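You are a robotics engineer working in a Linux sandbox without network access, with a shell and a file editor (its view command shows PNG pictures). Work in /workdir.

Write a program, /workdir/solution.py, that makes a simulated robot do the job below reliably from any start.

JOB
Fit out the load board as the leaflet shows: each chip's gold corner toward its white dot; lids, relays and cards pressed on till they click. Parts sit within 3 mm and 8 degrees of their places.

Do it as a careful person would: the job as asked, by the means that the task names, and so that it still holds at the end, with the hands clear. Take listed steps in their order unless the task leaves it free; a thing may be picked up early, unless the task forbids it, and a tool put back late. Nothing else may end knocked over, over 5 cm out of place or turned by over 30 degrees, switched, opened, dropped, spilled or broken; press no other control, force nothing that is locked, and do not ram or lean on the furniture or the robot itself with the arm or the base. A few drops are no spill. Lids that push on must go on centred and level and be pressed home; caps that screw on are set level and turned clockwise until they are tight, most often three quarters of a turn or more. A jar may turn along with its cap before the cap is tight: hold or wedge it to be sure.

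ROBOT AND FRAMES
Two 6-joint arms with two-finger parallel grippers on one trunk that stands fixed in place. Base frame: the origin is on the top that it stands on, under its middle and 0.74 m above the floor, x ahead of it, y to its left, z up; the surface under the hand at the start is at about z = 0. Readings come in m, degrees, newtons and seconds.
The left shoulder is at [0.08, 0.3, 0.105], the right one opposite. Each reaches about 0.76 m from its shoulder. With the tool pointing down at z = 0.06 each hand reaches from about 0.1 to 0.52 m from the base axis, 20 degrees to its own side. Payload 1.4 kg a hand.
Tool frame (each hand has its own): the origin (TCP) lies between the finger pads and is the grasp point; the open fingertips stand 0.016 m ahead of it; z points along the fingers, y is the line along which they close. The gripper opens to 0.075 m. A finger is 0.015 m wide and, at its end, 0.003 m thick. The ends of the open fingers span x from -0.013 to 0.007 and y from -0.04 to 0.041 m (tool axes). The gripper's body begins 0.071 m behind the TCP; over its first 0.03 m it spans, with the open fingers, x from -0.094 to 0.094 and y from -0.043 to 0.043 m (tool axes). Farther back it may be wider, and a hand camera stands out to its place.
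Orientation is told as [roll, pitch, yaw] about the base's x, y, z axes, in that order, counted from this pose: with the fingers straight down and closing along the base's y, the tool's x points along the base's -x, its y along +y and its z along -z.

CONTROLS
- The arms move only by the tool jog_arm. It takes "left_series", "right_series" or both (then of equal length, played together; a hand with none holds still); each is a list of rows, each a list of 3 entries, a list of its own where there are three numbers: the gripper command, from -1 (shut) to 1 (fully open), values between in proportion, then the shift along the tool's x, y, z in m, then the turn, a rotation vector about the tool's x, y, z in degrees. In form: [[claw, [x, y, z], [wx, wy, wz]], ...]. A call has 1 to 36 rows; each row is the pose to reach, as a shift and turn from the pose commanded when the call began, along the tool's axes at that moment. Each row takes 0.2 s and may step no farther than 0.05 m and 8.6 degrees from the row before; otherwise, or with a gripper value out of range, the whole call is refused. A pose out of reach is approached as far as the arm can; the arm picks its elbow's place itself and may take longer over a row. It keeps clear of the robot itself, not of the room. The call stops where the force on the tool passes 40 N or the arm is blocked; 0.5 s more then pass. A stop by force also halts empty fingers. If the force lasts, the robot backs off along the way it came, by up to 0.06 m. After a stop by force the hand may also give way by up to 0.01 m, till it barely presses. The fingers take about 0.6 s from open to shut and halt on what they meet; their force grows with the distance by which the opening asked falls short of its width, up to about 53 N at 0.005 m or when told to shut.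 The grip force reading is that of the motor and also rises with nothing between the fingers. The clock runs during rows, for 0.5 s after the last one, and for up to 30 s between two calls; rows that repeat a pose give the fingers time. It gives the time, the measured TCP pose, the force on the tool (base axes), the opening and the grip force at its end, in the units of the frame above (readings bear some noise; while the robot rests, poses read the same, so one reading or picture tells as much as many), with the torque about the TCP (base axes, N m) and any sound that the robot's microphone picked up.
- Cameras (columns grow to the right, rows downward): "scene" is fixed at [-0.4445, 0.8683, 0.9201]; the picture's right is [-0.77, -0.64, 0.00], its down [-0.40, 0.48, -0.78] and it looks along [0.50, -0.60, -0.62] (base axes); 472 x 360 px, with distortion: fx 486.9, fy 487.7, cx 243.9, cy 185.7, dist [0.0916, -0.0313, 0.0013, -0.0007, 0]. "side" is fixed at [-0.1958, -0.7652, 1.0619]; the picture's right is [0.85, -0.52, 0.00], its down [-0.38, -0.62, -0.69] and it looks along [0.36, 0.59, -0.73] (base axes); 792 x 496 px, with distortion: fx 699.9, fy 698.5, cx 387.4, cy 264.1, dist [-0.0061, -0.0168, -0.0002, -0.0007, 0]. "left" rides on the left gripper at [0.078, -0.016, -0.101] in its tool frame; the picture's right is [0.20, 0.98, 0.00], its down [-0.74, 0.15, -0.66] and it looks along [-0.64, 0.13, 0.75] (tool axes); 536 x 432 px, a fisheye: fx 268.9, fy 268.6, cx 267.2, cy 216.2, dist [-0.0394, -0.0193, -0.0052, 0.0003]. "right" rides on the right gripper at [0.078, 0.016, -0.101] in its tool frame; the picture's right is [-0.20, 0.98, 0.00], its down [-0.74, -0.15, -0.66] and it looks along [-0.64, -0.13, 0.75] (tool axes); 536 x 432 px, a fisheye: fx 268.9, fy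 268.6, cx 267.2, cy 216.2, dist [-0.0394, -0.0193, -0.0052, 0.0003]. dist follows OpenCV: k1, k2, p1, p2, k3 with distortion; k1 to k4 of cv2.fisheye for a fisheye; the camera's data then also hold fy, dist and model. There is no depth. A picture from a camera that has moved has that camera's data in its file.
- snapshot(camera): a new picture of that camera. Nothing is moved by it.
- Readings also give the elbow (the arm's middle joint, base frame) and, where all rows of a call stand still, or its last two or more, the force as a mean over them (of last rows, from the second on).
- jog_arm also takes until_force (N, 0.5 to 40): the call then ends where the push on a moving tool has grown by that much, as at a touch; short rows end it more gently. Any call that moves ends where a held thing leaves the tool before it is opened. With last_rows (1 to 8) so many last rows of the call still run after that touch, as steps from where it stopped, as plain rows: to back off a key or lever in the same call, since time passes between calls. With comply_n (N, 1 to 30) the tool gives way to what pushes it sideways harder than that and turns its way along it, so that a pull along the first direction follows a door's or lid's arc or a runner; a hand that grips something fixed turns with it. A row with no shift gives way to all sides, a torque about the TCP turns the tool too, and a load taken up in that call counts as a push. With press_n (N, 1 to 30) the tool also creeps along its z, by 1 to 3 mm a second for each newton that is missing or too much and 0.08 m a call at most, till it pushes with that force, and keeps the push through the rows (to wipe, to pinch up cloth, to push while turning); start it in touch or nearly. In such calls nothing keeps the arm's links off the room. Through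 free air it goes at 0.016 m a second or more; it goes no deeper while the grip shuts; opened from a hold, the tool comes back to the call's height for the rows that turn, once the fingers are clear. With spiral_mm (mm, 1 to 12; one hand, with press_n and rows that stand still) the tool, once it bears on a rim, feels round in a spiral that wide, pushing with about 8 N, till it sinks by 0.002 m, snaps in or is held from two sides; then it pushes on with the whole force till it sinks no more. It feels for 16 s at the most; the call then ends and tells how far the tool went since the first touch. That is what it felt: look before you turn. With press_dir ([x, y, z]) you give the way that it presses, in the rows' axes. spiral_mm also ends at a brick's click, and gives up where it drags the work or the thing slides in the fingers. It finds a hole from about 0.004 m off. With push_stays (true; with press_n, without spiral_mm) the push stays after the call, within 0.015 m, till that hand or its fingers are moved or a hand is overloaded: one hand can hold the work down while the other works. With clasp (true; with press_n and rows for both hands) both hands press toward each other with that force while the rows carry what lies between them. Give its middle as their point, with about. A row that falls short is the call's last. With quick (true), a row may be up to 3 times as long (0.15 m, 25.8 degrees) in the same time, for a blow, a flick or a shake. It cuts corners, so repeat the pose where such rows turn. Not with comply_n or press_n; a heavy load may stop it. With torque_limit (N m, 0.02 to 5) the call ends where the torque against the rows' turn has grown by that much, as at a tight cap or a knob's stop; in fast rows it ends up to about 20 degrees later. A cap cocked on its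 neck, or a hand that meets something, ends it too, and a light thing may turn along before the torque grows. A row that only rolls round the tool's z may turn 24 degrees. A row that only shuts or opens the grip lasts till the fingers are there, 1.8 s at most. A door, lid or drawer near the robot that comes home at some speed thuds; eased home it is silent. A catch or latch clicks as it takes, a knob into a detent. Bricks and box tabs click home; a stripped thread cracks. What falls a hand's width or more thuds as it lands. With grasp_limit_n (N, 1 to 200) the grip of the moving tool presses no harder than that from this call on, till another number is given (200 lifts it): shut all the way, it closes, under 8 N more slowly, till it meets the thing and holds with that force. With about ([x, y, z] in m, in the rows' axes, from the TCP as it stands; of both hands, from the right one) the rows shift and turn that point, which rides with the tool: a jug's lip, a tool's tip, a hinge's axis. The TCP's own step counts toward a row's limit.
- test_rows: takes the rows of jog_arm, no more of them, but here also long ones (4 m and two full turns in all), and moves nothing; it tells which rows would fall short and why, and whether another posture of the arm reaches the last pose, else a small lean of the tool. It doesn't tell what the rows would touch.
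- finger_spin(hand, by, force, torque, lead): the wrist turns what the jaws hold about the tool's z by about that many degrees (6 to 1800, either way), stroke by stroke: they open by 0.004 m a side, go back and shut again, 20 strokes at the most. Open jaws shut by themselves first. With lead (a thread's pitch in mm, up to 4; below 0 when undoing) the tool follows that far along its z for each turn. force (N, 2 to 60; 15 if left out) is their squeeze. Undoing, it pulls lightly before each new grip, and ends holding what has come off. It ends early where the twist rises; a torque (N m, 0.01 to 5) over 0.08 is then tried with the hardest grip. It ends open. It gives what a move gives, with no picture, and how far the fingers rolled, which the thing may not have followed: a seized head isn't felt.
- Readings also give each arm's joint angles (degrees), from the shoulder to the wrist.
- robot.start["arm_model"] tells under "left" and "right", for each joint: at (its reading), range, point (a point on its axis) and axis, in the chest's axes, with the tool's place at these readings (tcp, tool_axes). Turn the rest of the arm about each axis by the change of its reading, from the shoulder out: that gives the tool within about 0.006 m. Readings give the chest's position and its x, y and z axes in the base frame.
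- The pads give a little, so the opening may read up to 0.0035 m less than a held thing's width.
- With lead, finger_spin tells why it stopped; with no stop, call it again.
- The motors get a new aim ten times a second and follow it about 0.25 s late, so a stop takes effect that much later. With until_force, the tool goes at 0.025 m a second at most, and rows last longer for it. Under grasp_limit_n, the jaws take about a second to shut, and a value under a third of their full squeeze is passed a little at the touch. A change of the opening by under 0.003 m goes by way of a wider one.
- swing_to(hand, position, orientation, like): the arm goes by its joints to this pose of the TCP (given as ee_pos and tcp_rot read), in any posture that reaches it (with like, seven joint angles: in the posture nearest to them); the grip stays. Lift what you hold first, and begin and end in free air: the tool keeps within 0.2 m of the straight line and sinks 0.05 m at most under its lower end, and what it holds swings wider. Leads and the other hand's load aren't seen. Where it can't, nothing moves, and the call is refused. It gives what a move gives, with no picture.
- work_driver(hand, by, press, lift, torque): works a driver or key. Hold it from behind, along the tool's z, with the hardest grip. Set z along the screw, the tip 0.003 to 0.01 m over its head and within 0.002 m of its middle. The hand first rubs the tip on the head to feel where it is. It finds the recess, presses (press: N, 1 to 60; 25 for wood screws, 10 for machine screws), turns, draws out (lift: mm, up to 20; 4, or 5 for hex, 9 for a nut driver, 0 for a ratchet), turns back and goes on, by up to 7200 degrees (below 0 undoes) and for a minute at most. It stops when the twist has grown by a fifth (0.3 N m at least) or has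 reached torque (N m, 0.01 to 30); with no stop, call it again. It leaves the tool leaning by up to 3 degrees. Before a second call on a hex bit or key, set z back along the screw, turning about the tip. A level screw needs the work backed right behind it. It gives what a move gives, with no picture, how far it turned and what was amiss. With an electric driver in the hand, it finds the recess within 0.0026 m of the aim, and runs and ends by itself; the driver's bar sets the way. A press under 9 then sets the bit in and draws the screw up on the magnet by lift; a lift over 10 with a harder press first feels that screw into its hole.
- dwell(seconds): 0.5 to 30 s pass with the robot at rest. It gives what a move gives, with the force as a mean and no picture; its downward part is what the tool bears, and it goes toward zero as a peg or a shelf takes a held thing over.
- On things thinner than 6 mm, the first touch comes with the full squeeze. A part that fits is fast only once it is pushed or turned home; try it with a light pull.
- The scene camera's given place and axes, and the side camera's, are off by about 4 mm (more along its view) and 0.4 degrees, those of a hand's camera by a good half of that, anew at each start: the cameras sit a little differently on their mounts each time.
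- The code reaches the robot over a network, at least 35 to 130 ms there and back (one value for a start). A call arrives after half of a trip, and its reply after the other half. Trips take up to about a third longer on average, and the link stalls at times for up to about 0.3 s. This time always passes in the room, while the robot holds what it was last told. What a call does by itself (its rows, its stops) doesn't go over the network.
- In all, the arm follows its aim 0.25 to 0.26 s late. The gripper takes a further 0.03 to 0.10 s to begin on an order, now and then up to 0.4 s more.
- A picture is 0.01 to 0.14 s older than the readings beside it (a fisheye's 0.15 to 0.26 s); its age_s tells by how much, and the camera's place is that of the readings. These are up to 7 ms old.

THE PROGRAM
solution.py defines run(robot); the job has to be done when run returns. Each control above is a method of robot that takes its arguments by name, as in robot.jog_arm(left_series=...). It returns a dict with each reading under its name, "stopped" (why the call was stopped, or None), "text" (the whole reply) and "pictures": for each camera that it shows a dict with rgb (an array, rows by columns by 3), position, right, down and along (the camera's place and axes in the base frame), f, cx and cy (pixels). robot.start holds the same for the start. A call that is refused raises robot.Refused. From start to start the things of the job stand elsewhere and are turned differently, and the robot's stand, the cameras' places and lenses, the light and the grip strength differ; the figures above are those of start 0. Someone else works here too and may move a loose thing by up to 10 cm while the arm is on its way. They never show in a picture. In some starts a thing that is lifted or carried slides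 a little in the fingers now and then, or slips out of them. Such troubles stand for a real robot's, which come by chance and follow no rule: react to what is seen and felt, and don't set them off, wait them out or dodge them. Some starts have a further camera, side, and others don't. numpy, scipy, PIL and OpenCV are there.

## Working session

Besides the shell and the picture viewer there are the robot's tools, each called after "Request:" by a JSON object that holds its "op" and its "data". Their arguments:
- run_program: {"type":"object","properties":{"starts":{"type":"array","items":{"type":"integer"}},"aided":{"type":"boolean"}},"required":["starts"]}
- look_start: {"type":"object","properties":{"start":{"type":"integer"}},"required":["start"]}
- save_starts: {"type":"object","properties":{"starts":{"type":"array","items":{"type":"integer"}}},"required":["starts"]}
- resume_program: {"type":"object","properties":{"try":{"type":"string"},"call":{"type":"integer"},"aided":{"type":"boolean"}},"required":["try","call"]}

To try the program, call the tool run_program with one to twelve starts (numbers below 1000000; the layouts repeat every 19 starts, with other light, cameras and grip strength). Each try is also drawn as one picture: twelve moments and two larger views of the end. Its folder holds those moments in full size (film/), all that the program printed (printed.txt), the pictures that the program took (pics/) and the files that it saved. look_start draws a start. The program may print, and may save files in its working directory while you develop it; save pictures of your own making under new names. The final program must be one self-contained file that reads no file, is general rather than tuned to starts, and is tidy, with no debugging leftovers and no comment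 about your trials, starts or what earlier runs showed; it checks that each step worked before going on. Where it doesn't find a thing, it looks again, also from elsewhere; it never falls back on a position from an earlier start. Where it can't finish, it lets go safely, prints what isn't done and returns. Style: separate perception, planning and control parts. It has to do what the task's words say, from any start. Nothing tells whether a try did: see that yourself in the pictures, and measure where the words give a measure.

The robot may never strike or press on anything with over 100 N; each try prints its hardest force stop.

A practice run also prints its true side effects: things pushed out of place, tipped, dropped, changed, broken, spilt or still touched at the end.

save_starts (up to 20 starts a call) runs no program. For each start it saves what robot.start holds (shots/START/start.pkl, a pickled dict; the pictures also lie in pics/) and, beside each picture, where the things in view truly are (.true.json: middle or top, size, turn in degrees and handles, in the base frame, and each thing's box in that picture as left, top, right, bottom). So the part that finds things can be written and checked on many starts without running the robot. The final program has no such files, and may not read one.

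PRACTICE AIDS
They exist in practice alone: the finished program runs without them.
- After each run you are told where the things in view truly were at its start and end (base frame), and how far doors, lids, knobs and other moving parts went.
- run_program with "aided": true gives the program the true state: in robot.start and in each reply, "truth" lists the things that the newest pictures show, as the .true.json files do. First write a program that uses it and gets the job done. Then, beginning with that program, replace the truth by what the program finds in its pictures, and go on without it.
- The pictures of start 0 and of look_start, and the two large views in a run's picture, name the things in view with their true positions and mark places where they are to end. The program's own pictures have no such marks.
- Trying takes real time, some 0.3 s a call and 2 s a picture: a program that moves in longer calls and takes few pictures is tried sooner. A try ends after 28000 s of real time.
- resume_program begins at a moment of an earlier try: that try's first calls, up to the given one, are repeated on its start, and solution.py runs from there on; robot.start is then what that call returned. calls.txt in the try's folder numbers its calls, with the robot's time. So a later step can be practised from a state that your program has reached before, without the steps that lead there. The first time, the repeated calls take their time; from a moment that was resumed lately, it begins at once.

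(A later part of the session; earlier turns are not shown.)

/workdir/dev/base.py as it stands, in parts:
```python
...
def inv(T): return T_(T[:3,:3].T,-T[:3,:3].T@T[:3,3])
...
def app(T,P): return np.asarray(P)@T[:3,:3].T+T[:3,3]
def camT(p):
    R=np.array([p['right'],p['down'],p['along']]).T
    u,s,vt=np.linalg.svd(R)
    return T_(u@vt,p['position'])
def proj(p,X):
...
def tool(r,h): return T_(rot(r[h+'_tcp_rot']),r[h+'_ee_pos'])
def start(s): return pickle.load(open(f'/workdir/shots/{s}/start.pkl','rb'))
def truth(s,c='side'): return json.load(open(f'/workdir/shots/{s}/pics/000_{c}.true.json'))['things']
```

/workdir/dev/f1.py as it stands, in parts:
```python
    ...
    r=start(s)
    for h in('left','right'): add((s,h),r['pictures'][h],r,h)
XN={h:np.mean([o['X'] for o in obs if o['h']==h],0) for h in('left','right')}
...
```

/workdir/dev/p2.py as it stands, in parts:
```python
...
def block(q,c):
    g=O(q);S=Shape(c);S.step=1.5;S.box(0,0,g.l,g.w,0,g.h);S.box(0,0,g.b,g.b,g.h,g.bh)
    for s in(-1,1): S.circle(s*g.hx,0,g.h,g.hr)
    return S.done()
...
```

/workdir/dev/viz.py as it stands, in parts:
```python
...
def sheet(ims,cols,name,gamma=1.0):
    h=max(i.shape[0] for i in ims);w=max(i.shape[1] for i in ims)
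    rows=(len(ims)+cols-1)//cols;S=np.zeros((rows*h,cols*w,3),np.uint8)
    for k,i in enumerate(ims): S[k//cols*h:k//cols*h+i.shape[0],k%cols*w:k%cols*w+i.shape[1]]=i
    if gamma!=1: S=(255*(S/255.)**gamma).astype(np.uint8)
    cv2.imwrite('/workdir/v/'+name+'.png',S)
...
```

```bash
cd /workdir/dev; cat > t.py <<'E'
from viz import *
ims=[]
for s in range(19):
    c=[t for t in truth(s) if 'set-up' in t['name']];c=np.mean([t['centre'] for t in c],0)
    x0=0.505-(0.05 if s==12 else 0);y0=c[1]+0.256
    for cam in('side','scene'):
        p=start(s)['pictures'][cam];C=camT(p)
        a=np.arange(0.13,-0.02,-0.001)[:,None];b=np.arange(0.05,-0.25,-0.001)[None,:]
        X=np.stack(np.broadcast_arrays(x0+a*0.5,y0+b,a*0.866),-1);m=proj(p,app(inv(C),X)).astype(np.float32)
        im=cv2.remap(p['rgb'][:,:,::-1].copy(),m[...,0],m[...,1],cv2.INTER_CUBIC);cv2.putText(im,str(s),(3,15),0,.5,(0,0,255));ims.append(im)
sheet(ims,6,'a',0.8)
E
OMP_NUM_THREADS=1 python t.py
```

```text
(no output)
```

View /workdir/v/a.png

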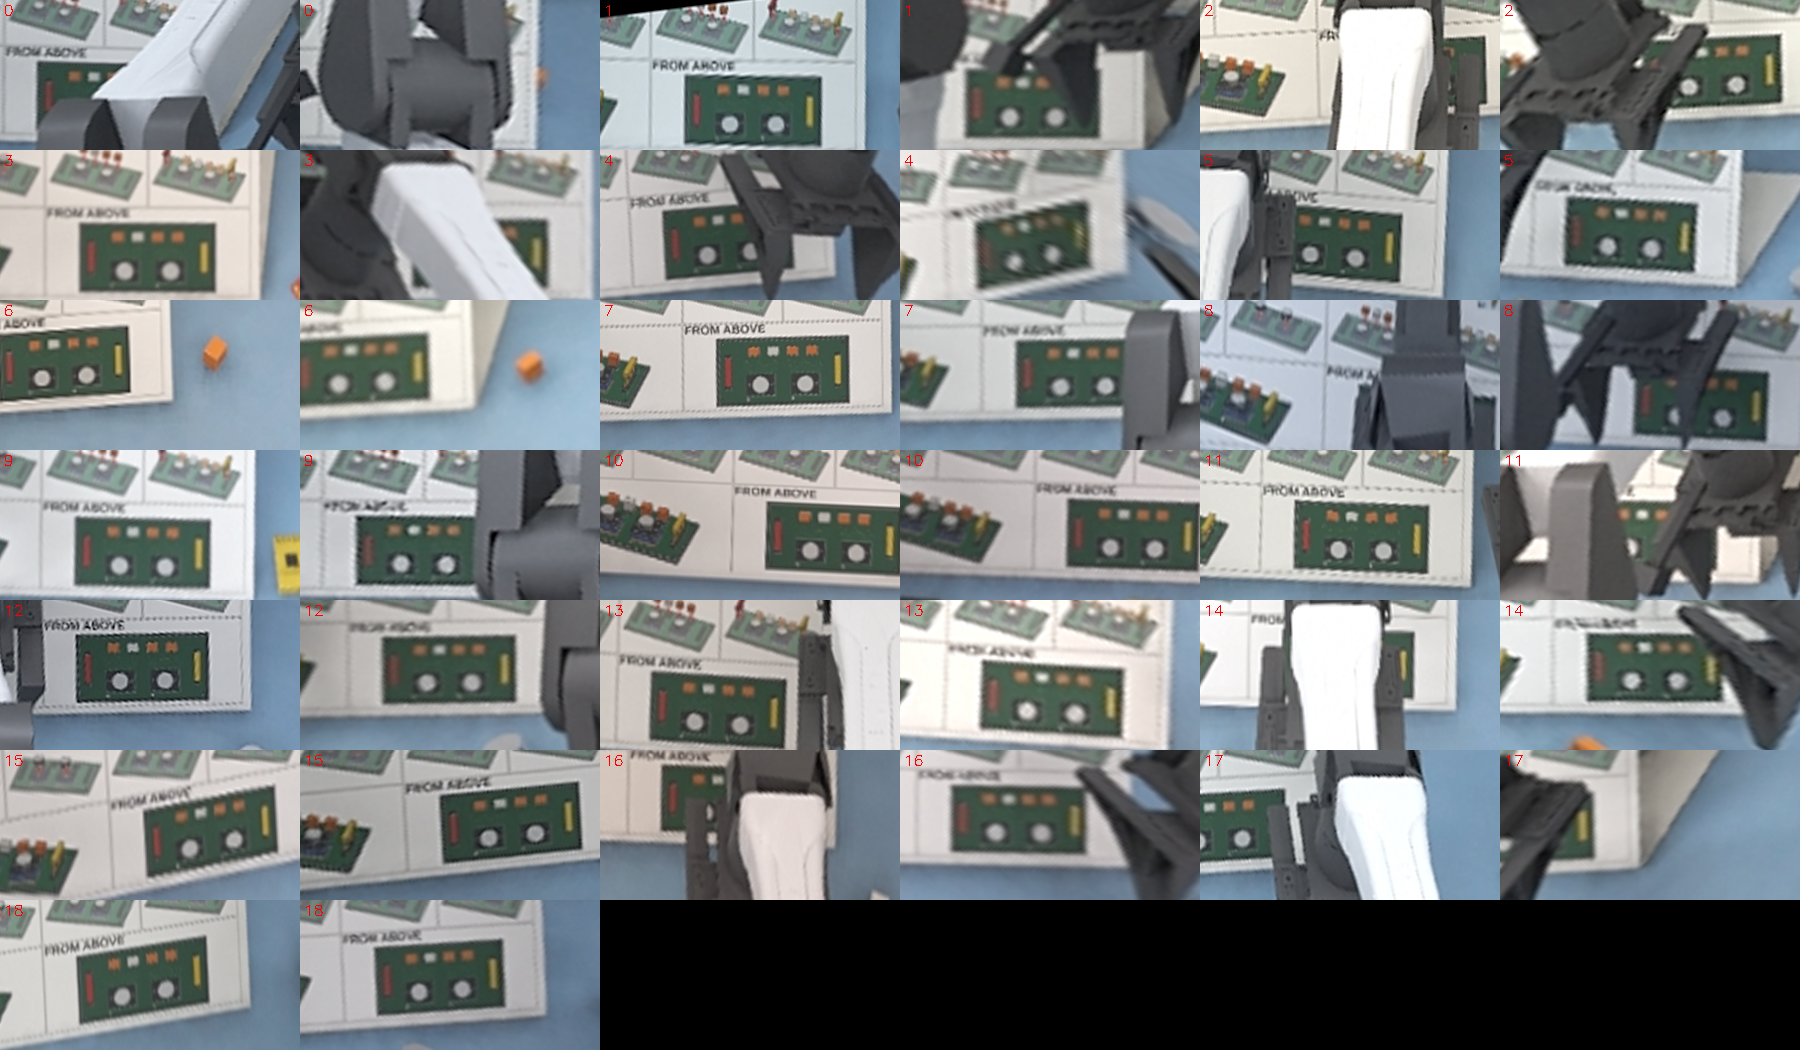

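```bash
mkdir -p /workdir/src; cd /workdir/src; cat > a_geometry.py <<'E'
"""Fits out the load board: finds the parts with the hand cameras and seats them in the leaflet's order.

Lengths are in millimetres and angles in degrees; a twist holds a shift and a rotation vector in radians.
A pose is a 4 x 4 matrix. The world frame is the robot's base frame, with the table top at z = 0.
"""
import itertools
from collections import Counter, namedtuple

import cv2
import numpy as np
from scipy.ndimage import gaussian_filter1d
from scipy.spatial import cKDTree
from scipy.spatial.transform import Rotation

cv2.setNumThreads(1)


# ======================================================================================================================
# Geometry
# ======================================================================================================================

TOOL_DOWN = np.diag([-1.0, 1.0, -1.0])
TWIST_UNITS = np.array([1, 1, 1] + [np.pi / 180] * 3)


def pose(rotation=None, position=(0, 0, 0)):
    result = np.eye(4)
    if rotation is not None:
        result[:3, :3] = rotation
    result[:3, 3] = position
    return result


def shift(x=0.0, y=0.0, z=0.0):
    return pose(position=(x, y, z))


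def sin(degrees):
    return np.sin(np.radians(degrees))


def cos(degrees):
    return np.cos(np.radians(degrees))


def turn_x(degrees):
    return pose([[1, 0, 0], [0, cos(degrees), -sin(degrees)], [0, sin(degrees), cos(degrees)]])


def turn_y(degrees):
    return pose([[cos(degrees), 0, sin(degrees)], [0, 1, 0], [-sin(degrees), 0, cos(degrees)]])


def turn_z(degrees):
    return pose([[cos(degrees), -sin(degrees), 0], [sin(degrees), cos(degrees), 0], [0, 0, 1]])


def invert(frame):
    return pose(frame[:3, :3].T, -frame[:3, :3].T @ frame[:3, 3])


def apply(frame, points):
    return np.asarray(points, float) @ frame[:3, :3].T + frame[:3, 3]


def from_twist(twist):
    return pose(cv2.Rodrigues(np.array(twist[3:], float))[0], twist[:3])


def to_twist(frame):
    return np.r_[frame[:3, 3], Rotation.from_matrix(frame[:3, :3]).as_rotvec()]


def adjoint(frame):
    """Carries a twist from the axes of a frame into those of its parent."""
    rotation = frame[:3, :3]
    return np.block([[rotation, np.cross(frame[:3, 3], rotation.T).T], [np.zeros((3, 3)), rotation]])


def norm(vectors):
    return np.linalg.norm(vectors, axis=-1)


def unit(vectors):
    return vectors / (norm(vectors)[..., None] + 1e-12)


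def angle_between(first, second):
    """The turn that separates two poses."""
    return np.degrees(np.arccos(np.clip((np.sum(first[:3, :3] * second[:3, :3]) - 1) / 2, -1, 1)))


def blend(first, second, share):
    """The pose a share of the way from the first to the second."""
    return first @ from_twist(share * to_twist(invert(first) @ second))


def lattice(*axes):
    """All combinations of the values along the given axes, one a row."""
    return np.stack(np.meshgrid(*axes, indexing="ij"), -1).reshape(-1, len(axes)).astype(float)


class Shape:
    """A thing made of boxes and upright cylinders, with sample points along its visible edges."""

    def __init__(self, spacing):
        self.spacing = spacing
        self.points, self.tangents = np.zeros((0, 3)), np.zeros((0, 3))
        self.drawn = np.zeros(0, bool)
        self.boxes, self.cylinders, self.limbs = np.zeros((0, 2, 3)), np.zeros((0, 5)), []
        self.corners = []

    def _add(self, points, tangents, drawn=False):
        self.points, self.tangents = np.vstack([self.points, points]), np.vstack([self.tangents, tangents])
        self.drawn = np.r_[self.drawn, [drawn] * len(points)]

    def _sample(self, start, end):
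        start, end = np.array(start, float), np.array(end, float)
        length = norm(end - start)
        count = max(1, round((length - 2.4) / self.spacing) + 1)
        along = np.linspace(1.2, length - 1.2, count) if count > 1 else np.array([length / 2])
        direction = (end - start) / length
        return start + along[:, None] * direction, np.tile(direction, (count, 1))

    def line(self, start, end, drawn=False):
        """An edge between two faces or colours, or with drawn a thin light line."""
        self._add(*self._sample(start, end), drawn)

    def loop(self, corners, drawn=False):
        for start, end in zip(corners, corners[1:] + corners[:1]):
            self.line(start, end, drawn)

    def rectangle(self, x, y, z, size_x, size_y, drawn=False):
        self.loop([(x + i * size_x / 2, y + j * size_y / 2, z) for i, j in ((-1, -1), (1, -1), (1, 1), (-1, 1))], drawn)

    def circle(self, x, y, z, radius):
        angles = np.linspace(0, 360, max(12, int(2 * np.pi * radius / self.spacing)), endpoint=False)
        self._add(np.c_[x + radius * cos(angles), y + radius * sin(angles), z + 0 * angles],
                  np.c_[-sin(angles), cos(angles), 0 * angles])

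    def solid(self, x, y, size_x, size_y, bottom, top):
        """A box that takes up room but adds no edges."""
        low, high = (x - size_x / 2, y - size_y / 2, bottom), (x + size_x / 2, y + size_y / 2, top)
        self.boxes = np.concatenate([self.boxes, [[low, high]]])
        self.corners.append(lattice(*zip(low, high)))

    def box(self, x, y, size_x, size_y, bottom, top):
        self.solid(x, y, size_x, size_y, bottom, top)
        for z in (bottom, top):
            self.rectangle(x, y, z, size_x, size_y)
        for corner in lattice((x - size_x / 2, x + size_x / 2), (y - size_y / 2, y + size_y / 2)):
            self.line((*corner, bottom), (*corner, top))

    def rod(self, x, y, radius, bottom, top):
        """A cylinder that takes up room but adds no edges."""
        self.cylinders = np.vstack([self.cylinders, (x, y, radius, bottom, top)])
        angles, heights = lattice(np.arange(0, 360, 22.5), (bottom, top)).T
        self.corners.append(np.c_[x + radius * cos(angles), y + radius * sin(angles), heights])

    def cylinder(self, x, y, radius, bottom, top):
        self.rod(x, y, radius, bottom, top)
        self.limbs.append((x, y, radius, bottom, top))
        for z in (bottom, top):
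            self.circle(x, y, z, radius)

    def edges(self, eye):
        """Points, tangents and kinds of the edges, with the cylinders' sides as they show from the eye."""
        points, tangents = [self.points], [self.tangents]
        for x, y, radius, bottom, top in self.limbs:
            towards = eye[:2] - (x, y)
            spread = np.arccos(min(1.0, radius / max(norm(towards), 1e-6)))
            for angle in np.arctan2(towards[1], towards[0]) + np.array([-spread, spread]):
                foot = (x + radius * np.cos(angle), y + radius * np.sin(angle))
                side = self._sample((*foot, bottom), (*foot, top))
                points.append(side[0])
                tangents.append(side[1])
        points = np.vstack(points)
        return points, np.vstack(tangents), np.r_[self.drawn, np.zeros(len(points) - len(self.drawn), bool)]

    def blocks(self, eye, points, reach=1.0, margin=-0.15):
        """Which rays from the eye meet the shape, grown by the margin, within reach times the way to their point."""
        rays = points - eye
        rays = np.where(abs(rays) < 1e-9, 1e-9, rays)[:, None]
        low, high = (self.boxes[:, 0] - margin - eye) / rays, (self.boxes[:, 1] + margin - eye) / rays
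        enter, leave = np.minimum(low, high).max(2), np.maximum(low, high).min(2)
        if len(self.cylinders):
            x, y, radius, bottom, top = self.cylinders.T
            square = rays[..., 0] ** 2 + rays[..., 1] ** 2
            middle = (rays[..., 0] * (x - eye[0]) + rays[..., 1] * (y - eye[1])) / square
            half = middle ** 2 - ((x - eye[0]) ** 2 + (y - eye[1]) ** 2 - (radius + margin) ** 2) / square
            half = np.sign(half) * np.sqrt(abs(half))
            low, high = (bottom - margin - eye[2]) / rays[..., 2], (top + margin - eye[2]) / rays[..., 2]
            enter = np.c_[enter, np.maximum(middle - half, np.minimum(low, high))]
            leave = np.c_[leave, np.minimum(middle + half, np.maximum(low, high))]
        return ((enter < leave) & (enter < reach) & (leave > 0)).any(1)

    def vertices(self):
        return np.vstack(self.corners)

    def middle(self):
        return (self.vertices().min(0) + self.vertices().max(0)) / 2

    def radius(self):
        return norm(self.vertices() - self.middle()).max()
E
cat > b_robot.py <<'E'
from a_geometry import *


# ======================================================================================================================
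# The robot's build
# ======================================================================================================================

SIDES = {"left": 1, "right": -1}
SHOULDER_OUT, UPPER_ARM, FOREARM, FOREARM_BEND, WRIST_LINK = 20.0, 264.0, 252.2, 13.76, 74.0
WRIST_TO_TCP = np.array([44.0, 0.0, 166.4])
JOINT_LOW = np.array([-135.0, -80.0, 22.0, -87.0, -86.0, -116.0])
JOINT_HIGH = np.array([135.0, 112.0, 172.0, 87.0, 86.0, 116.0])
FULL_OPENING = 75.0

# A finger's corners in the tool frame, with y counted outward from its pad.
TIP_INNER, TIP_OUTER, TIP_BACK = (5.4, 0.0, 15.6), (5.3, 2.7, 15.9), (-9.8, -0.16, 11.7)
KNUCKLE, FINGER_SHOULDER, FINGER_BACK = (5.47, 7.52, -11.98), (5.57, 22.91, -49.03), (-41.82, 1.52, -25.24)
FINGER_PIECES = (
    np.array([TIP_INNER, TIP_OUTER, (-8.5, 0, 15), (-8.5, 2.7, 15), KNUCKLE, (5.7, 1, -12), (-31, 1, -12)]),
    np.array([KNUCKLE, (5.7, 1, -12), (-31, 1, -12), FINGER_SHOULDER, (5.6, 25, -64), (6, 2.5, -64), (-70, 2.5, -57)]),
)


def arm_base(hand):
    return np.array([60.0, 300.0 * SIDES[hand], 105.0])


def arm_points(hand, joints):
    """Shoulder, elbow, the forearm's end and the wrist, for joints (swing, shoulder, elbow, pitch, roll, spin)."""
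    swing, shoulder, elbow, pitch = joints[:4]
    leans = np.array([90, shoulder, shoulder + elbow - FOREARM_BEND, shoulder + elbow + pitch])
    lengths = np.array([SHOULDER_OUT, UPPER_ARM, FOREARM, WRIST_LINK])
    out, up = np.cumsum(lengths * sin(leans)), np.cumsum(lengths * cos(leans))
    return arm_base(hand) + np.c_[out * cos(swing), out * sin(swing), up]


def forward_kinematics(hand, joints):
    wrist = turn_z(joints[0]) @ turn_y(sum(joints[1:4]) - 180) @ turn_x(joints[4]) @ turn_z(joints[5])
    rotation = wrist[:3, :3] @ TOOL_DOWN
    return pose(rotation, arm_points(hand, joints)[3] + rotation @ WRIST_TO_TCP)


def inverse_kinematics(hand, tool):
    """The joints that give a tool pose, or those of the stretched arm if it is too far."""
    wrist = tool[:3, 3] - tool[:3, :3] @ WRIST_TO_TCP - arm_base(hand)
    swing = np.degrees(np.arctan2(wrist[1], wrist[0]))
    local = turn_z(-swing)[:3, :3] @ tool[:3, :3] @ TOOL_DOWN
    lean, roll, spin = np.degrees([np.arctan2(local[0, 2], local[2, 2]), np.arcsin(np.clip(-local[1, 2], -1, 1)),
                                   np.arctan2(local[1, 0], local[1, 1])])
    out, up = norm(wrist[:2]) - SHOULDER_OUT + WRIST_LINK * sin(lean), wrist[2] + WRIST_LINK * cos(lean)
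    bend = np.degrees(np.arccos(np.clip(
        (out ** 2 + up ** 2 - UPPER_ARM ** 2 - FOREARM ** 2) / (2 * UPPER_ARM * FOREARM), -1, 1)))
    shoulder = np.degrees(np.arctan2(out, up) - np.arctan2(FOREARM * sin(bend), UPPER_ARM + FOREARM * cos(bend)))
    elbow = bend + FOREARM_BEND
    return np.array([swing, shoulder, elbow, lean + 180 - shoulder - elbow, roll, spin])


def joint_margin(joints):
    return min((joints - JOINT_LOW).min(), (JOINT_HIGH - joints).min())


def joint_twists(hand, joints):
    """What a degree of each joint does to the tool, as columns of twists in the world's axes."""
    swung = turn_z(joints[0])
    leant = swung @ turn_y(sum(joints[1:4]) - 180)
    axes = np.array([swung[:3, 2], *[swung[:3, 1]] * 3, leant[:3, 0], (leant @ turn_x(joints[4]))[:3, 2]])
    pivots = np.vstack([arm_base(hand), arm_points(hand, joints)[[0, 1, 2, 3, 3]]])
    return np.radians(np.c_[np.cross(pivots, axes), axes].T)


def finger_points(corners, side, opening):
    return (np.asarray(corners, float) + (0, opening / 2, 0)) * (1, side, 1)
E
cat > d_view.py <<'E'
from b_robot import *


# ======================================================================================================================
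# Perception: pictures and the poses of known shapes in them
# ======================================================================================================================

GRIPPER_ROW = 305
IMAGE_CIRCLE = 256

Fit = namedtuple("Fit", "pose information support count")
Prior = namedtuple("Prior", "pose frame spread")
Edges = namedtuple("Edges", "points pixels normals offsets strengths apart")


def lookup(image, pixels, interpolation=cv2.INTER_LINEAR):
    """The image's values at an array of pixels of any shape."""
    count = pixels.size // 2
    flat = np.zeros((count // 1024 + 1) * 1024 * 2, np.float32)
    flat[:2 * count] = pixels.ravel()
    values = cv2.remap(image, flat.reshape(-1, 1024, 2), None, interpolation)
    return values.reshape(-1, *image.shape[2:])[:count].reshape(*pixels.shape[:-1], *image.shape[2:])


class View:
    """A hand camera's picture, with the arm's state at the time."""

    def __init__(self, picture, hand, joints, swing_side, opening):
        self.rgb = np.ascontiguousarray(picture["rgb"])
        self.focal, self.centre = np.array([picture["f"], picture["fy"]]), np.array([picture["cx"], picture["cy"]])
        self.distortion = picture["dist"]
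        self.hand, self.joints, self.swing_side, self.opening = hand, joints, swing_side, opening
        self.tool = self.camera = self.to_camera = self.zones = self.table_colour = None

    def locate(self, tool, mount):
        """Sets where the picture was taken from, and marks what the gripper covers."""
        self.tool, self.camera = tool, tool @ mount
        self.to_camera = invert(self.camera)
        self.zones = np.ones(self.rgb.shape[:2], np.uint8)
        cv2.circle(self.zones, tuple(self.centre.round().astype(int)), IMAGE_CIRCLE, 0, -1)
        self.zones[:3] = self.zones[GRIPPER_ROW:] = 1
        for side, mark in ((-1, 2), (1, 4)):
            finger = np.zeros_like(self.zones)
            for piece in FINGER_PIECES:
                pixels = self.project(apply(tool, finger_points(piece, side, self.opening)))
                cv2.fillConvexPoly(finger, cv2.convexHull(pixels.round().astype(np.int32)), mark)
            self.zones |= cv2.dilate(finger, np.ones((7, 7), np.uint8))

    @property
    def eye(self):
        return self.camera[:3, 3]

    def project(self, points):
        local = apply(self.to_camera, points)
        aside = np.hypot(local[..., 0], local[..., 1]) + 1e-9
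        angle = np.minimum(np.arctan2(aside, local[..., 2]), 1.3)
        square, (k1, k2, k3, k4) = angle * angle, self.distortion
        scale = angle * (1 + square * (k1 + square * (k2 + square * (k3 + square * k4)))) / aside
        return local[..., :2] * scale[..., None] * self.focal + self.centre

    def pixel_size(self, points):
        return norm(points - self.eye) / self.focal[0]

    def zone_at(self, pixels):
        columns = np.clip(pixels[..., 0].round().astype(int), 0, self.zones.shape[1] - 1)
        return self.zones[np.clip(pixels[..., 1].round().astype(int), 0, self.zones.shape[0] - 1), columns]

    def shows(self, points, held=False):
        """Which points the gripper leaves in sight; of a held thing, the fingers hide little."""
        zone = self.zone_at(self.project(points))
        if not held:
            return zone == 0
        local, eye = apply(invert(self.tool), points), apply(invert(self.tool), self.eye)
        hidden = zone & 1 > 0
        for side, mark in ((-1, 2), (1, 4)):
            behind = (side * local[:, 1] > self.opening / 2 - 1.5) | (side * eye[1] > self.opening / 2 - 1)
            hidden |= (zone & mark > 0) & (local[:, 0] < 9) & behind
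        return ~hidden


def visible_edges(view, shape, place, others=(), held=False):
    """The shape's edge points in sight: points and tangents in its own frame, and which are drawn lines."""
    eye = apply(invert(place), view.eye)
    points, tangents, drawn = shape.edges(eye)
    world = apply(place, points)
    keep = np.flatnonzero(view.shows(world, held) & (norm(np.cross(tangents, unit(points - eye))) > 0.3))
    keep = keep[~shape.blocks(eye, points[keep])]
    for other, other_place in others:
        back = invert(other_place)
        keep = keep[~other.blocks(apply(back, view.eye), apply(back, world[keep]), 0.985, 0.6)]
    return points[keep], tangents[keep], drawn[keep]


def image_normals(view, place, points, tangents):
    pixels = view.project(apply(place, points))
    along = unit(view.project(apply(place, points + 0.1 * tangents)) - pixels)
    return pixels, np.c_[-along[:, 1], along[:, 0]]


def stand_apart(points, tangents, pixels, normals, least=2.8):
    """Which edge points have no other edge running close beside them in the picture."""
    pairs = cKDTree(pixels).query_pairs(least + 1.5, output_type="ndarray")
    first, second = np.vstack([pairs, pairs[:, ::-1]]).T
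    close = ((abs(np.sum((pixels[second] - pixels[first]) * normals[first], 1)) < least)
             & (abs(np.sum(normals[first] * normals[second], 1)) > 0.6)
             & (norm(np.cross(points[second] - points[first], tangents[first])) > 1))
    return ~np.isin(np.arange(len(points)), first[close])


def find_edges(view, place, samples, reach):
    """Searches across each edge point for the three clearest steps in the picture."""
    points, tangents, drawn = samples
    pixels, normals = image_normals(view, place, points, tangents)
    steps = np.arange(-reach - 3, reach + 3.01, 0.5)
    across = pixels[:, None] + normals[:, None] * steps[:, None]
    along = normals[:, None, ::-1] * (1, -1)
    profiles = lookup(view.rgb, np.stack([across - along, across, across + along]), cv2.INTER_CUBIC).mean(0)
    response = norm(gaussian_filter1d(profiles, 1.6, axis=1, order=1)) * 2 / np.sqrt(3)
    if drawn.any():
        grey = profiles[drawn].mean(2)
        response[drawn] = np.maximum(0, gaussian_filter1d(grey, 2, axis=1) - gaussian_filter1d(grey, 4, axis=1))
    before, here, after = response[:, 5:-7], response[:, 6:-6], response[:, 7:-5]
    offsets = steps[6:-6] + 0.25 * (before - after) / np.minimum(before - 2 * here + after, -1e-9)
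    strengths = np.where((here > before) & (here >= after) & (here > 1.2), here, 0)
    best = np.argsort(-strengths, 1)[:, :3]
    strengths, offsets = np.take_along_axis(strengths, best, 1), np.take_along_axis(offsets, best, 1)
    offsets[strengths <= 0.2 * strengths[:, :1]] = 99
    return Edges(points, pixels, normals, offsets, strengths, stand_apart(points, tangents, pixels, normals))


def edge_jacobian(view, place, points, normals):
    """How far each edge point moves across its edge for a twist of the shape."""
    moved = view.project(apply(place, points + np.vstack([np.zeros(3), 0.01 * np.eye(3)])[:, None]))
    gradient = np.sum((moved[1:] - moved[0]) * normals, 2).T / 0.01
    return np.c_[gradient, np.cross(points, gradient)]


def prior_terms(prior, place):
    """The prior's weighted residual and its derivative by a twist of the shape."""
    weights = 1 / (np.asarray(prior.spread) * TWIST_UNITS)
    into = invert(prior.frame) @ place
    return weights * to_twist(into @ invert(prior.pose) @ prior.frame), weights[:, None] * adjoint(into)


def refine(views, shape, place, prior, others=(), held=False, reaches=(4, 2.5, 2)):
    """Fits a shape's edges to those in the pictures, starting near its pose."""
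    fit = Fit(place, np.zeros((6, 6)), 0.0, 0)
    for reach in reaches:
        samples = [(view, visible_edges(view, shape, place, others, held)) for view in views]
        found = [(view, find_edges(view, place, seen, reach)) for view, seen in samples if len(seen[0]) > 3]
        if not found:
            break
        jacobian = np.vstack([edge_jacobian(view, place, edges.points, edges.normals) for view, edges in found])
        edges = Edges(*map(np.concatenate, zip(*[edges for _, edges in found])))
        prior_residual, prior_jacobian = prior_terms(prior, place)
        twist, rows = np.zeros(6), np.arange(len(jacobian))
        for scale in reach * np.array([0.7, 0.55, 0.45, 0.35, 0.3, 0.25]):
            nearest = abs(edges.offsets - (jacobian @ twist)[:, None]).argmin(1)
            offsets, strengths = edges.offsets[rows, nearest], edges.strengths[rows, nearest]
            residual = offsets - jacobian @ twist
            weights = 2 * strengths ** 2 / (strengths ** 2 + 9) / (1 + (residual / scale) ** 2) ** 2
            weights *= np.where(edges.apart, 1, 0.15) * (offsets < 50)
            information = jacobian.T @ (jacobian * weights[:, None])
            twist = np.linalg.solve(information + prior_jacobian.T @ prior_jacobian,
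                                    jacobian.T @ (weights * np.minimum(offsets, 50)) - prior_jacobian.T @ prior_residual)
        place = place @ from_twist(twist)
        support = np.average(np.exp(-(residual / 0.9) ** 2), weights=np.where(edges.apart, 1, 0.3))
        fit = Fit(place, information, support, len(rows))
    return fit
E
cat > /workdir/dev/cal_old.py <<'E'
# camera poses for the exploration logs
import sys;sys.path.insert(0,'/workdir/src')
from d_view import *
import pickle
def reading(r,h): return pose(Rotation.from_euler('xyz',r[h+'_tcp_rot'],degrees=True).as_matrix()@TOOL_DOWN,np.array(r[h+'_ee_pos'])*1000)
if __name__=='__main__':
  for e in pickle.load(open('/workdir/runs/005_start0/log.pkl','rb'))[:70:9]:
    h=e['h'];T=reading(e['r'],h);q=inverse_kinematics(h,T);print(q.round(1),e['r'][h+'_joint angles'],abs(forward_kinematics(h,q)-T).max())
    tw=np.array([to_twist(forward_kinematics(h,q+d*1e-4)@invert(T))/1e-4 for d in np.eye(6)]).T;print(abs(tw-joint_twists(h,q)).max())
E
cd /workdir/dev; python cal_old.py
```

```text
[-15.6  15.8  99.1  78.  -26.3  63.2] [15.6, 15.8, 0.0, 99.2, 77.9, 63.7, 63.2] 1.2789769243681803e-13
5.468338454051036e-06
[ -6.6   0.8 106.1  56.4 -31.4 -36.6] [6.7, 0.9, 0.0, 106.1, 56.4, 58.6, -36.5] 5.684341886080802e-14
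6.2815466237431394e-06
[ -38.4    7.6   97.1   57.    -5.2 -100.7] [38.4, 7.6, 0.0, 97.1, 57.1, 84.8, -100.6] 5.684341886080802e-14
5.585760477710977e-06
[-54.6  27.7  78.4  70.5  31.4 -25.2] [54.6, 27.6, 0.0, 78.4, 70.4, 121.4, -25.2] 1.2789769243681803e-13
5.158918071845875e-06
[39.5 32.3 63.8 77.2 29.8 81.3] [39.5, 32.2, 0.0, 63.8, 77.2, 60.1, -81.3] 9.947598300641403e-14
5.5181428004758e-06
[ 16.9   2.3 106.2  58.4  19.4 -12.7] [16.9, 2.2, 0.0, 106.3, 58.3, 70.6, 12.7] 8.526512829121202e-14
5.762139946074996e-06
[ 34.4  -2.4 121.2  45.6  27.1 -45.8] [34.4, -2.4, 0.0, 121.2, 45.6, 62.8, 45.8] 8.526512829121202e-14
5.6166524746714686e-06
[ 40.4  -4.9 120.5  34.    7.2 -60.8] [40.4, -4.9, 0.0, 120.5, 34.0, 82.8, 60.8] 2.842170943040401e-14
5.6043093725755e-06
```

```bash
cd /workdir/src; cat > e_calibration.py <<'E'
from d_view import *


# ======================================================================================================================
# Perception: where the hands truly are
# ======================================================================================================================

BOARD_TOP = 14.5

# An arm's errors: camera mount (a twist), joint offsets, sag of four joints, play of the first joint, base (a twist).
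MOUNT, OFFSETS, SAG, PLAY, BASE = slice(0, 6), slice(6, 12), slice(12, 16), 16, slice(17, 23)
ERROR_MEANS = np.array([0.0] * 12 + [0.3, 0.05, 0.65, -0.5] + [-0.1] + [0, 0, 0, 0, -0.8, 0])
ERROR_SPREADS = np.array([1.8, 1.6, 3.0, 0.25, 0.25, 0.25] + [0.6, 0.7, 1.0, 2.6, 2.2, 2.6] + [0.3, 0.6, 0.5, 0.4] + [0.05]
                         + [8, 8, 2.5, 0.3, 0.4, 0.01])
POSE_NOISE = np.array([0.3, 0.3, 0.3, 0.08, 0.08, 0.08]) * TWIST_UNITS

Sighting = namedtuple("Sighting", "hand joints swing_side seen weights")


def error_basis(joints, swing_side):
    """How the joints' offsets, sag and play add to their readings."""
    lean = sum(joints[1:4]) - 180
    pitch_load, roll_load = -sin(lean) * cos(joints[4]), sin(joints[4]) * cos(lean)
    elbow_load = sin(joints[1] + joints[2] - FOREARM_BEND) + 0.3 * pitch_load
    loads = (sin(joints[1]) + 0.6 * elbow_load, elbow_load, pitch_load, roll_load)
    return np.c_[np.eye(6), np.eye(6)[:, 1:5] * loads, np.eye(6)[:, 0] * swing_side]


def whitening(information, extra_covariance):
    covariance = np.linalg.inv(information + 1e-6 * np.eye(6)) + extra_covariance
    return np.linalg.inv(np.linalg.cholesky((covariance + covariance.T) / 2))


class Calibration:
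    """Learns both arms' errors, and the board's place, from pictures of the board and of the fingers."""

    def __init__(self, mounts):
        self.given_mounts = mounts
        self.errors = {hand: ERROR_MEANS.copy() for hand in SIDES}
        self.covariance = {hand: np.diag(ERROR_SPREADS ** 2) for hand in SIDES}
        self.board = None
        self.sightings, self.finger_sightings = [], {}

    def mount(self, hand):
        return self.given_mounts[hand] @ from_twist(self.errors[hand][MOUNT] * TWIST_UNITS)

    def _base_error(self, hand):
        base = pose(position=arm_base(hand))
        return base @ from_twist(self.errors[hand][BASE] * TWIST_UNITS) @ invert(base)

    def _joint_errors(self, hand, joints, swing_side):
        return error_basis(joints, swing_side) @ self.errors[hand][OFFSETS.start:BASE.start]

    def tool(self, hand, joints, swing_side=0.0):
        """The tool's true pose at these joint readings."""
        return self._base_error(hand) @ forward_kinematics(hand, joints + self._joint_errors(hand, joints, swing_side))

    def joints(self, hand, tool):
        """The joint readings at which the tool truly has this pose, the first joint's play aside."""
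        true = inverse_kinematics(hand, invert(self._base_error(hand)) @ tool)
        guess = true - self.errors[hand][OFFSETS]
        return true - self._joint_errors(hand, guess, 0.0)

    def locate(self, view):
        view.locate(self.tool(view.hand, view.joints, view.swing_side), self.mount(view.hand))
        return view

    def camera_jacobian(self, hand, joints, swing_side=0.0):
        """The camera's pose, and its twist in the world's axes for each of the arm's errors."""
        camera = self.tool(hand, joints, swing_side) @ self.mount(hand)
        twists = joint_twists(hand, joints + self._joint_errors(hand, joints, swing_side))
        return camera, np.c_[adjoint(camera) * TWIST_UNITS, twists @ error_basis(joints, swing_side),
                             adjoint(pose(position=arm_base(hand))) * TWIST_UNITS]

    def add_board(self, view, fit):
        seen = view.to_camera @ fit.pose
        noise = adjoint(invert(seen)) * POSE_NOISE
        self.sightings.append(Sighting(view.hand, view.joints, view.swing_side, seen,
                                       whitening(fit.information, noise @ noise.T)))
        self.solve()

    def add_fingers(self, hand, fit):
        """Takes a fit of the fingers, made with the present mount and with the tool at the origin."""
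        noise = np.diag((np.array([0.15] * 3 + [0.1] * 3) * TWIST_UNITS) ** 2)
        self.finger_sightings[hand] = invert(self.mount(hand)) @ fit.pose, whitening(fit.information, noise)
        self.solve()

    def _residuals(self, columns, size):
        for sighting in self.sightings:
            camera, twists = self.camera_jacobian(sighting.hand, sighting.joints, sighting.swing_side)
            jacobian = np.zeros((6, size))
            jacobian[:, columns[sighting.hand]] = adjoint(invert(self.board)) @ twists
            jacobian[:, -3:] = -np.eye(6)[:, [0, 1, 5]]
            yield sighting.weights @ to_twist(invert(self.board) @ camera @ sighting.seen), sighting.weights @ jacobian
        for hand, (seen, weights) in self.finger_sightings.items():
            jacobian = np.zeros((6, size))
            jacobian[:, columns[hand]][:, MOUNT] = adjoint(self.mount(hand)) * TWIST_UNITS
            yield weights @ to_twist(self.mount(hand) @ seen), weights @ jacobian

    def solve(self):
        count = len(ERROR_MEANS)
        columns = {hand: slice(index * count, (index + 1) * count) for index, hand in enumerate(SIDES)}
        stiffness = np.r_[np.tile(ERROR_SPREADS, 2), 200, 200, 1] ** -2
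        for attempt in range(6):
            normal = np.diag(stiffness)
            gradient = stiffness * np.concatenate([self.errors[hand] - ERROR_MEANS for hand in SIDES] + [np.zeros(3)])
            for residual, jacobian in self._residuals(columns, len(stiffness)):
                weight = 1 / (1 + residual @ residual / 40) if attempt or len(self.sightings) > 16 else 1.0
                normal += weight * jacobian.T @ jacobian
                gradient += weight * jacobian.T @ residual
            covariance = np.linalg.inv(normal)
            step = -covariance @ gradient
            for hand, own in columns.items():
                self.errors[hand] = self.errors[hand] + step[own]
                self.covariance[hand] = covariance[own, own]
            if self.board is not None:
                self.board = self.board @ from_twist([step[-3], step[-2], 0, 0, 0, step[-1]])
            if step @ normal @ step < 2:
                break
E
cat > /workdir/dev/models.py <<'E'
from cal_old import *
def O(q): return type('o',(),q)
def board(q):
    g=O(q);S=Shape(3.0)
    S.solid(0,0,g.pw,g.pl,g.fz,0);S.rectangle(0,0,0,g.pw,g.pl);S.box(0,0,g.fw,g.fl,g.fb,g.fz)
    for s in(-1,1):
        S.rectangle(g.sx,s*g.sy,0,g.pad,g.pad);S.circle(g.dx,s*g.sy+g.dy,0,g.dr);S.rectangle(g.sx,s*g.sy,0,g.ow,g.ol,True)
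        for t in(-1,1): S.cylinder(g.px,s*g.py+t*g.pp,g.pr,0,g.ph)
        for k in(g.k1,g.k2):
            S.box(g.kx,s*k,g.kw,g.kl,0,g.kh);S.rectangle(g.kx,s*k,g.kh,g.kiw,g.kil)
        S.box(g.jx,s*g.jy,g.jl,g.jw,0,g.jh);S.rectangle(g.jx,s*g.jy,g.jh,g.jil,g.jiw)
    return S
def block(q):
    g=O(q);S=Shape(1.8);S.box(0,0,g.w,g.l,0,g.h);S.box(0,0,g.b,g.b,g.h,g.bh)
    for s in(-1,1): S.circle(0,s*g.hy,g.h,g.hr)
    return S
def lid(q):
    g=O(q);S=Shape(1.8);S.box(0,0,g.w,g.l,0,g.h);S.circle(0,0,g.h,g.r)
    for s in(-1,1): S.circle(0,s*g.hy,g.h,g.hr)
    return S
def nest(q):
    g=O(q);S=Shape(1.8);L,W=g.l/2,g.w/2;S.solid(0,0,g.w,g.l,0,g.f);S.rectangle(0,0,0,g.w,g.l);S.rectangle(0,0,g.f,g.win,g.win)
    for s in(-1,1):
        S.circle(0,s*g.hy,g.h,g.hr);S.solid(0,s*(L+g.p)/2,g.w,L-g.p,0,g.h)
        o=[(W,L),(W,g.c),(g.p,g.c),(g.p,g.p),(-g.p,g.p),(-g.p,g.c),(-W,g.c),(-W,L)]
        S.loop([(x,s*y,g.h) for x,y in o])
        for k in range(1,6): S.line((o[k][0],s*o[k][1],g.f),(o[k+1][0],s*o[k+1][1],g.f))
        S.line((s*W,-g.c,g.f),(s*W,g.c,g.f))
        for t in(-1,1):
            S.solid(t*(g.p+W)/2,s*(g.c+L)/2,W-g.p,L-g.c,0,g.h);S.line((t*W,s*L,0),(t*W,s*L,g.h))
            for x in(W,g.p): S.line((t*x,s*g.c,g.f),(t*x,s*g.c,g.h))
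    return S
def chip(q):
    g=O(q);S=Shape(1.5);S.solid(0,0,g.l,g.l,0,g.s);S.rectangle(0,0,0,g.l,g.l);S.solid(0,0,g.m,g.m,g.s,g.h);S.rectangle(0,0,g.h,g.m,g.m);S.rectangle(g.lx,g.ly,g.h,g.lw,g.lh)
    S.loop([(-g.t0,g.t0,g.h),(g.t1,g.t0,g.h),(-g.t0,-g.t1,g.h)])
    return S
def sink(q):
    g=O(q);S=Shape(1.5);S.cylinder(0,0,g.r,g.z,g.h);S.cylinder(0,0,g.sr,0,g.z)
    return S
def relay(q):
    g=O(q);S=Shape(1.5);S.box(0,0,g.w,g.l,g.z,g.h);S.box(0,0,g.pw,g.pl,0,g.z)
    return S
def card(q):
    g=O(q);S=Shape(1.8);S.box(0,0,g.l,g.hw,g.hz,g.h);S.box(0,0,g.pl,g.t,0,g.hz)
    for s in(-1,1):
        for t in(-1,1): S.box(t*g.cy,s*(g.t/2+g.ct/2),g.cw,g.ct,g.cz-g.ch/2,g.cz+g.ch/2)
    return S
P=dict(board=(board,'',dict(pw=123.5,pl=249.5,fw=133.8,fl=261.8,fz=-4.1,fb=-14.5,sx=-26,sy=44,pad=22,ow=44.6,ol=58.8,dx=-54,dy=25.2,dr=3.1,kx=40.1,k1=19,k2=57,kw=18,kl=22.9,kh=8.1,kiw=8.6,kil=14.9,jx=0,jy=108,jw=12,jl=68,jh=11.3,jiw=2.9,jil=56.8,px=-26,py=44,pp=22,pr=2.4,ph=30),0),
 block=(block,'contact block',dict(l=56,w=42,h=9.5,b=19.75,bh=16.2,hy=22,hr=2.8),17),
 lid=(lid,'socket lid',dict(l=56,w=42,h=9,r=9.27,hy=22,hr=2.8),9),
 nest=(nest,'chip nest',dict(l=56,w=42,h=13,f=3.7,win=21.7,p=14,c=10.5,hy=22,hr=2.8),13),
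 chip=(chip,'set-up chip',dict(l=27,m=25,s=2,h=5,lx=4.2,ly=-1.5,lw=9,lh=20,t0=11.5,t1=-1),5),
 sink=(sink,'heat sink',dict(r=16,h=28,z=10,sr=8.7),28),
 relay=(relay,'relay',dict(l=21,w=16,h=30,z=7.6,pl=14,pw=8),30),
 card=(card,'card',dict(l=56,pl=56,h=47,hz=37,hw=11,t=2,ct=1.5,cy=12,cw=13,ch=11.5,cz=22),47))
def fingers(w=75):
    S=Shape(3.0)
    for s in(-1,1):
        f=lambda p:finger_points(p,s,w)
        S.line(f(TIP_INNER),f(TIP_OUTER));S.line(f(TIP_OUTER),f(KNUCKLE));S.line(f(KNUCKLE),f(FINGER_SHOULDER));S.line(f(TIP_BACK),f(FINGER_BACK));S.line(f(TIP_INNER),f((6.07,3.01,-53.6)))
    return S
def draw(v,S,T,z=3,box=400,others=(),held=False):
    pts=visible_edges(v,S,T,others,held);u=v.project(apply(T,pts[0]));c=v.project(apply(T,S.middle()))
    A=np.array([[z,0,box/2-z*c[0]],[0,z,box/2-z*c[1]]]);im=cv2.warpAffine(v.rgb[:,:,::-1].copy(),A,(box,box),flags=cv2.INTER_CUBIC);im=(255*(im/255.)**.7).astype(np.uint8)
    if len(u)>3:
        e=find_edges(v,T,pts,2)
        for q,r in zip(u,abs(e.offsets).min(1)): cv2.circle(im,tuple(np.round((A@[*q,1])*8).astype(int)),7,(0,255,0) if r<.7 else (0,0,255),-1,cv2.LINE_AA,3)
    return np.ascontiguousarray(im[::-1,::-1])
E
cat > /workdir/dev/c1.py <<'E'
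from models import *
from e_calibration import *
import copy,time
np.set_printoptions(precision=2,suppress=True,linewidth=190,floatmode='fixed')
OLD=pickle.load(open('all.pkl','rb'));B=board(P['board'][2]);OUT={}
def camT(p):
    u,s,vt=np.linalg.svd(np.array([p['right'],p['down'],p['along']]).T);return pose(u@vt,np.array(p['position'])*1000)
for s in(0,1,7,11,13,18):
    st=pickle.load(open(f'/workdir/shots/{s}/start.pkl','rb'));cal=Calibration({h:invert(reading(st,h))@camT(st['pictures'][h]) for h in SIDES})
    cal.board=shift(290,{0:70,1:-30,7:76,11:-30,13:-80,18:-30}[s],BOARD_TOP);views=[];B0=cal.board.copy()
    dirs={o['r']['time']:o for o in pickle.load(open(f'cal{s}.pkl','rb'))}
    for run in('004','005','006'):
        try: L=pickle.load(open(f'/workdir/runs/{run}_start{s}/log.pkl','rb'))
        except IOError: continue
        last={}
        for e in L:
            if e['cam']!=e['h'] or e['tag']=='gripper': continue
            h=e['h'];q=inverse_kinematics(h,reading(e['r'],h));c=e['cmd'].copy();c[:3,3]*=1000;lag=(inverse_kinematics(h,c)-q)[0]
            v=View(e['pic'],h,q,np.clip(lag/.1,-1,1),e['r'][h+'_width']*1000);v.tag=e['tag'];v.truth=e['truth'];v.run=run
            v.old=[o['C'] for o in OLD if o['s']==s and o['r']['time']==e['r']['time'] and o['pic']['position']==e['pic']['position']];views.append(v)
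    for h in SIDES:
        vs=[copy.copy(v) for v in views if v.hand==h and v.opening>74][:24:4]
        for v in vs: v.locate(np.eye(4),cal.mount(h));v.zones&=1
        t=time.time();f=refine(vs,fingers(),np.eye(4),Prior(np.eye(4),cal.mount(h),[3,3,3,.2,.2,.2]),reaches=(14,9,6,4,2.5,2));cal.add_fingers(h,f);print(s,h,round(f.support,2),cal.errors[h][:6],round(time.time()-t,2))
    for v in views:
        if not v.old or v.run!='005': continue
        cal.locate(v);T=v.camera@invert(v.old[0])@B0
        f=refine([v],B,T,Prior(T,T,[10]*3+[3]*3))
        if f.count>250 and f.support>.6: cal.add_board(v,f);v.fit=f
    R=np.array([to_twist(invert(cal.board)@cal.tool(x.hand,x.joints,x.swing_side)@cal.mount(x.hand)@x.seen)/TWIST_UNITS for x in cal.sightings])
    print(s,len(R),cal.board[:3,3],R.std(0));print(cal.errors['left']);print(cal.errors['right'])
    for v in views: cal.locate(v)
    OUT[s]=(cal,views)
pickle.dump(OUT,open('views.pkl','wb'))
E
cd /workdir/dev; OMP_NUM_THREADS=1 python c1.py
```

```text
Traceback (most recent call last):
  File "/workdir/dev/c1.py", line 20, in <module>
    v.old=[o['C'] for o in OLD if o['s']==s and o['r']['time']==e['r']['time'] and o['pic']['position']==e['pic']['position']];views.append(v)
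                                                                                   ^^^^^^^^^^^^^^^^^^^^^^^^^^^^^^^^^^^^^^^^^^
ValueError: The truth value of an array with more than one element is ambiguous. Use a.any() or a.all()
```

```bash
cd /workdir/dev; sed -i "s/o\['pic'\]\['position'\]==e\['pic'\]\['position'\]/np.allclose(o['pic']['position'],e['pic']['position'])/" c1.py; time OMP_NUM_THREADS=1 python c1.py
```

```text
0 left 0.77 [ 1.33 -1.60  0.01 -0.07 -0.19 -0.09] 0.27
0 right 0.74 [ 0.70  0.69 -1.08  0.14  0.08  0.14] 0.25
0 66 [283.48  73.98  14.50] [0.46 0.45 0.38 0.10 0.17 0.10]
[ 1.55 -2.07 -0.28 -0.22 -0.32 -0.11  0.12  0.19  0.88  2.17 -1.28 -5.19  0.36 -0.57  0.99 -0.51 -0.11  5.07 -1.99 -1.03 -0.14 -0.63  0.00]
[ 0.44  0.46 -1.94  0.06  0.15  0.06  0.18  0.03  0.36  0.70 -1.93 -0.49  0.33 -0.20  0.75 -0.37 -0.11 -5.07  1.99  1.42 -0.10 -0.39  0.00]
1 left 0.77 [ 0.12 -1.88 -2.29 -0.03  0.07  0.05] 0.24
1 right 0.75 [ 0.38 -0.83 -3.33 -0.07 -0.03 -0.11] 0.25
1 61 [292.24 -24.49  14.50] [0.40 0.44 0.26 0.10 0.16 0.09]
[ 0.12 -2.36 -2.60 -0.23  0.08  0.08 -0.40  0.44 -0.28 -1.06  1.53 -1.68  0.29  0.52  0.47 -0.73 -0.10 -1.82 -1.58 -0.12 -0.31 -1.08 -0.00]
[ 0.64 -1.23 -3.72 -0.28 -0.14 -0.21  0.30  0.53  0.48 -0.57 -0.96  0.36  0.40 -0.08  0.95 -0.41 -0.09  1.82  1.58  1.66  0.22 -0.97  0.00]
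7 left 0.79 [-1.14 -0.57 -2.45  0.07 -0.13 -0.11] 0.18
7 right 0.77 [-1.25  1.77 -2.90  0.01  0.22  0.13] 0.18
7 68 [276.98  76.42  14.50] [0.36 0.43 0.33 0.12 0.14 0.08]
[-0.85 -1.04 -2.80 -0.06 -0.22 -0.11 -0.40  0.28  0.65  1.88  1.02 -2.56  0.41 -0.01  0.59 -0.51 -0.10 -2.50 -1.45 -0.78  0.05 -1.21 -0.00]
[-1.28  1.34 -3.55 -0.19  0.26  0.03  0.25  0.75 -0.08  4.15 -1.28  0.33  0.08  0.08  0.59 -0.57 -0.13  2.50  1.45 -1.50  0.12 -0.63  0.00]
11 left 0.75 [-0.73  0.21 -0.40 -0.12  0.20  0.05] 0.24
11 right 0.77 [ 5.38  1.76  1.91  0.03  0.11 -0.06] 0.21
11 60 [301.06 -25.18  14.50] [0.42 0.49 0.28 0.08 0.19 0.10]
[-0.65 -0.06 -0.66 -0.23  0.26  0.05 -0.22 -0.03  0.90 -2.86  1.22  1.12  0.39 -0.16  0.48 -0.41 -0.12  1.30 -1.38  0.84 -0.08 -1.07 -0.00]
[ 5.19  1.13  1.30 -0.17  0.16 -0.13  0.30  0.57 -0.71 -2.62 -1.24  1.30  0.33  0.38  0.38 -0.64 -0.16 -1.30  1.38  2.00 -0.02 -0.88  0.00]
13 left 0.8 [ 0.30  0.08 -3.72  0.12 -0.05 -0.05] 0.23
13 right 0.77 [ 2.04 -2.34  0.86  0.15  0.07 -0.05] 0.23
13 68 [287.67 -74.30  14.50] [0.50 0.44 0.37 0.13 0.17 0.11]
[ 0.44 -0.06 -4.04  0.10 -0.08 -0.03 -0.36  0.23  0.18 -1.19  1.80  1.97  0.44  0.24  0.49 -0.51 -0.10 -5.89 -0.77  0.34 -0.15 -0.96 -0.00]
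[ 2.22 -2.78  0.55  0.06  0.00 -0.20  0.02  0.32  0.25  1.80  0.21  0.57  0.31 -0.13  1.00 -0.74 -0.10  5.89  0.77 -1.39  0.15 -0.85  0.00]
18 left 0.74 [-0.33  0.53  7.15 -0.05  0.03 -0.00] 0.23
18 right 0.75 [ 2.47  0.18  2.14  0.05  0.06 -0.15] 0.24
18 65 [282.41 -31.56  14.50] [0.49 0.43 0.38 0.12 0.17 0.12]
[-0.30  0.22  6.99 -0.13  0.03 -0.01 -0.14 -0.04 -0.30  0.49 -2.35  4.18  0.43  0.17  0.54 -0.85 -0.13 -3.75  1.63 -3.47 -0.01 -0.84 -0.00]
[ 2.57 -0.05  1.64  0.01  0.00 -0.27 -0.09  0.13 -0.44  3.65 -2.18 -0.15  0.33  0.30  1.09 -0.56 -0.12  3.75 -1.63 -3.98  0.17 -0.62 -0.00]
real	1m33.739s
user	1m22.317s
sys	0m5.290s
```

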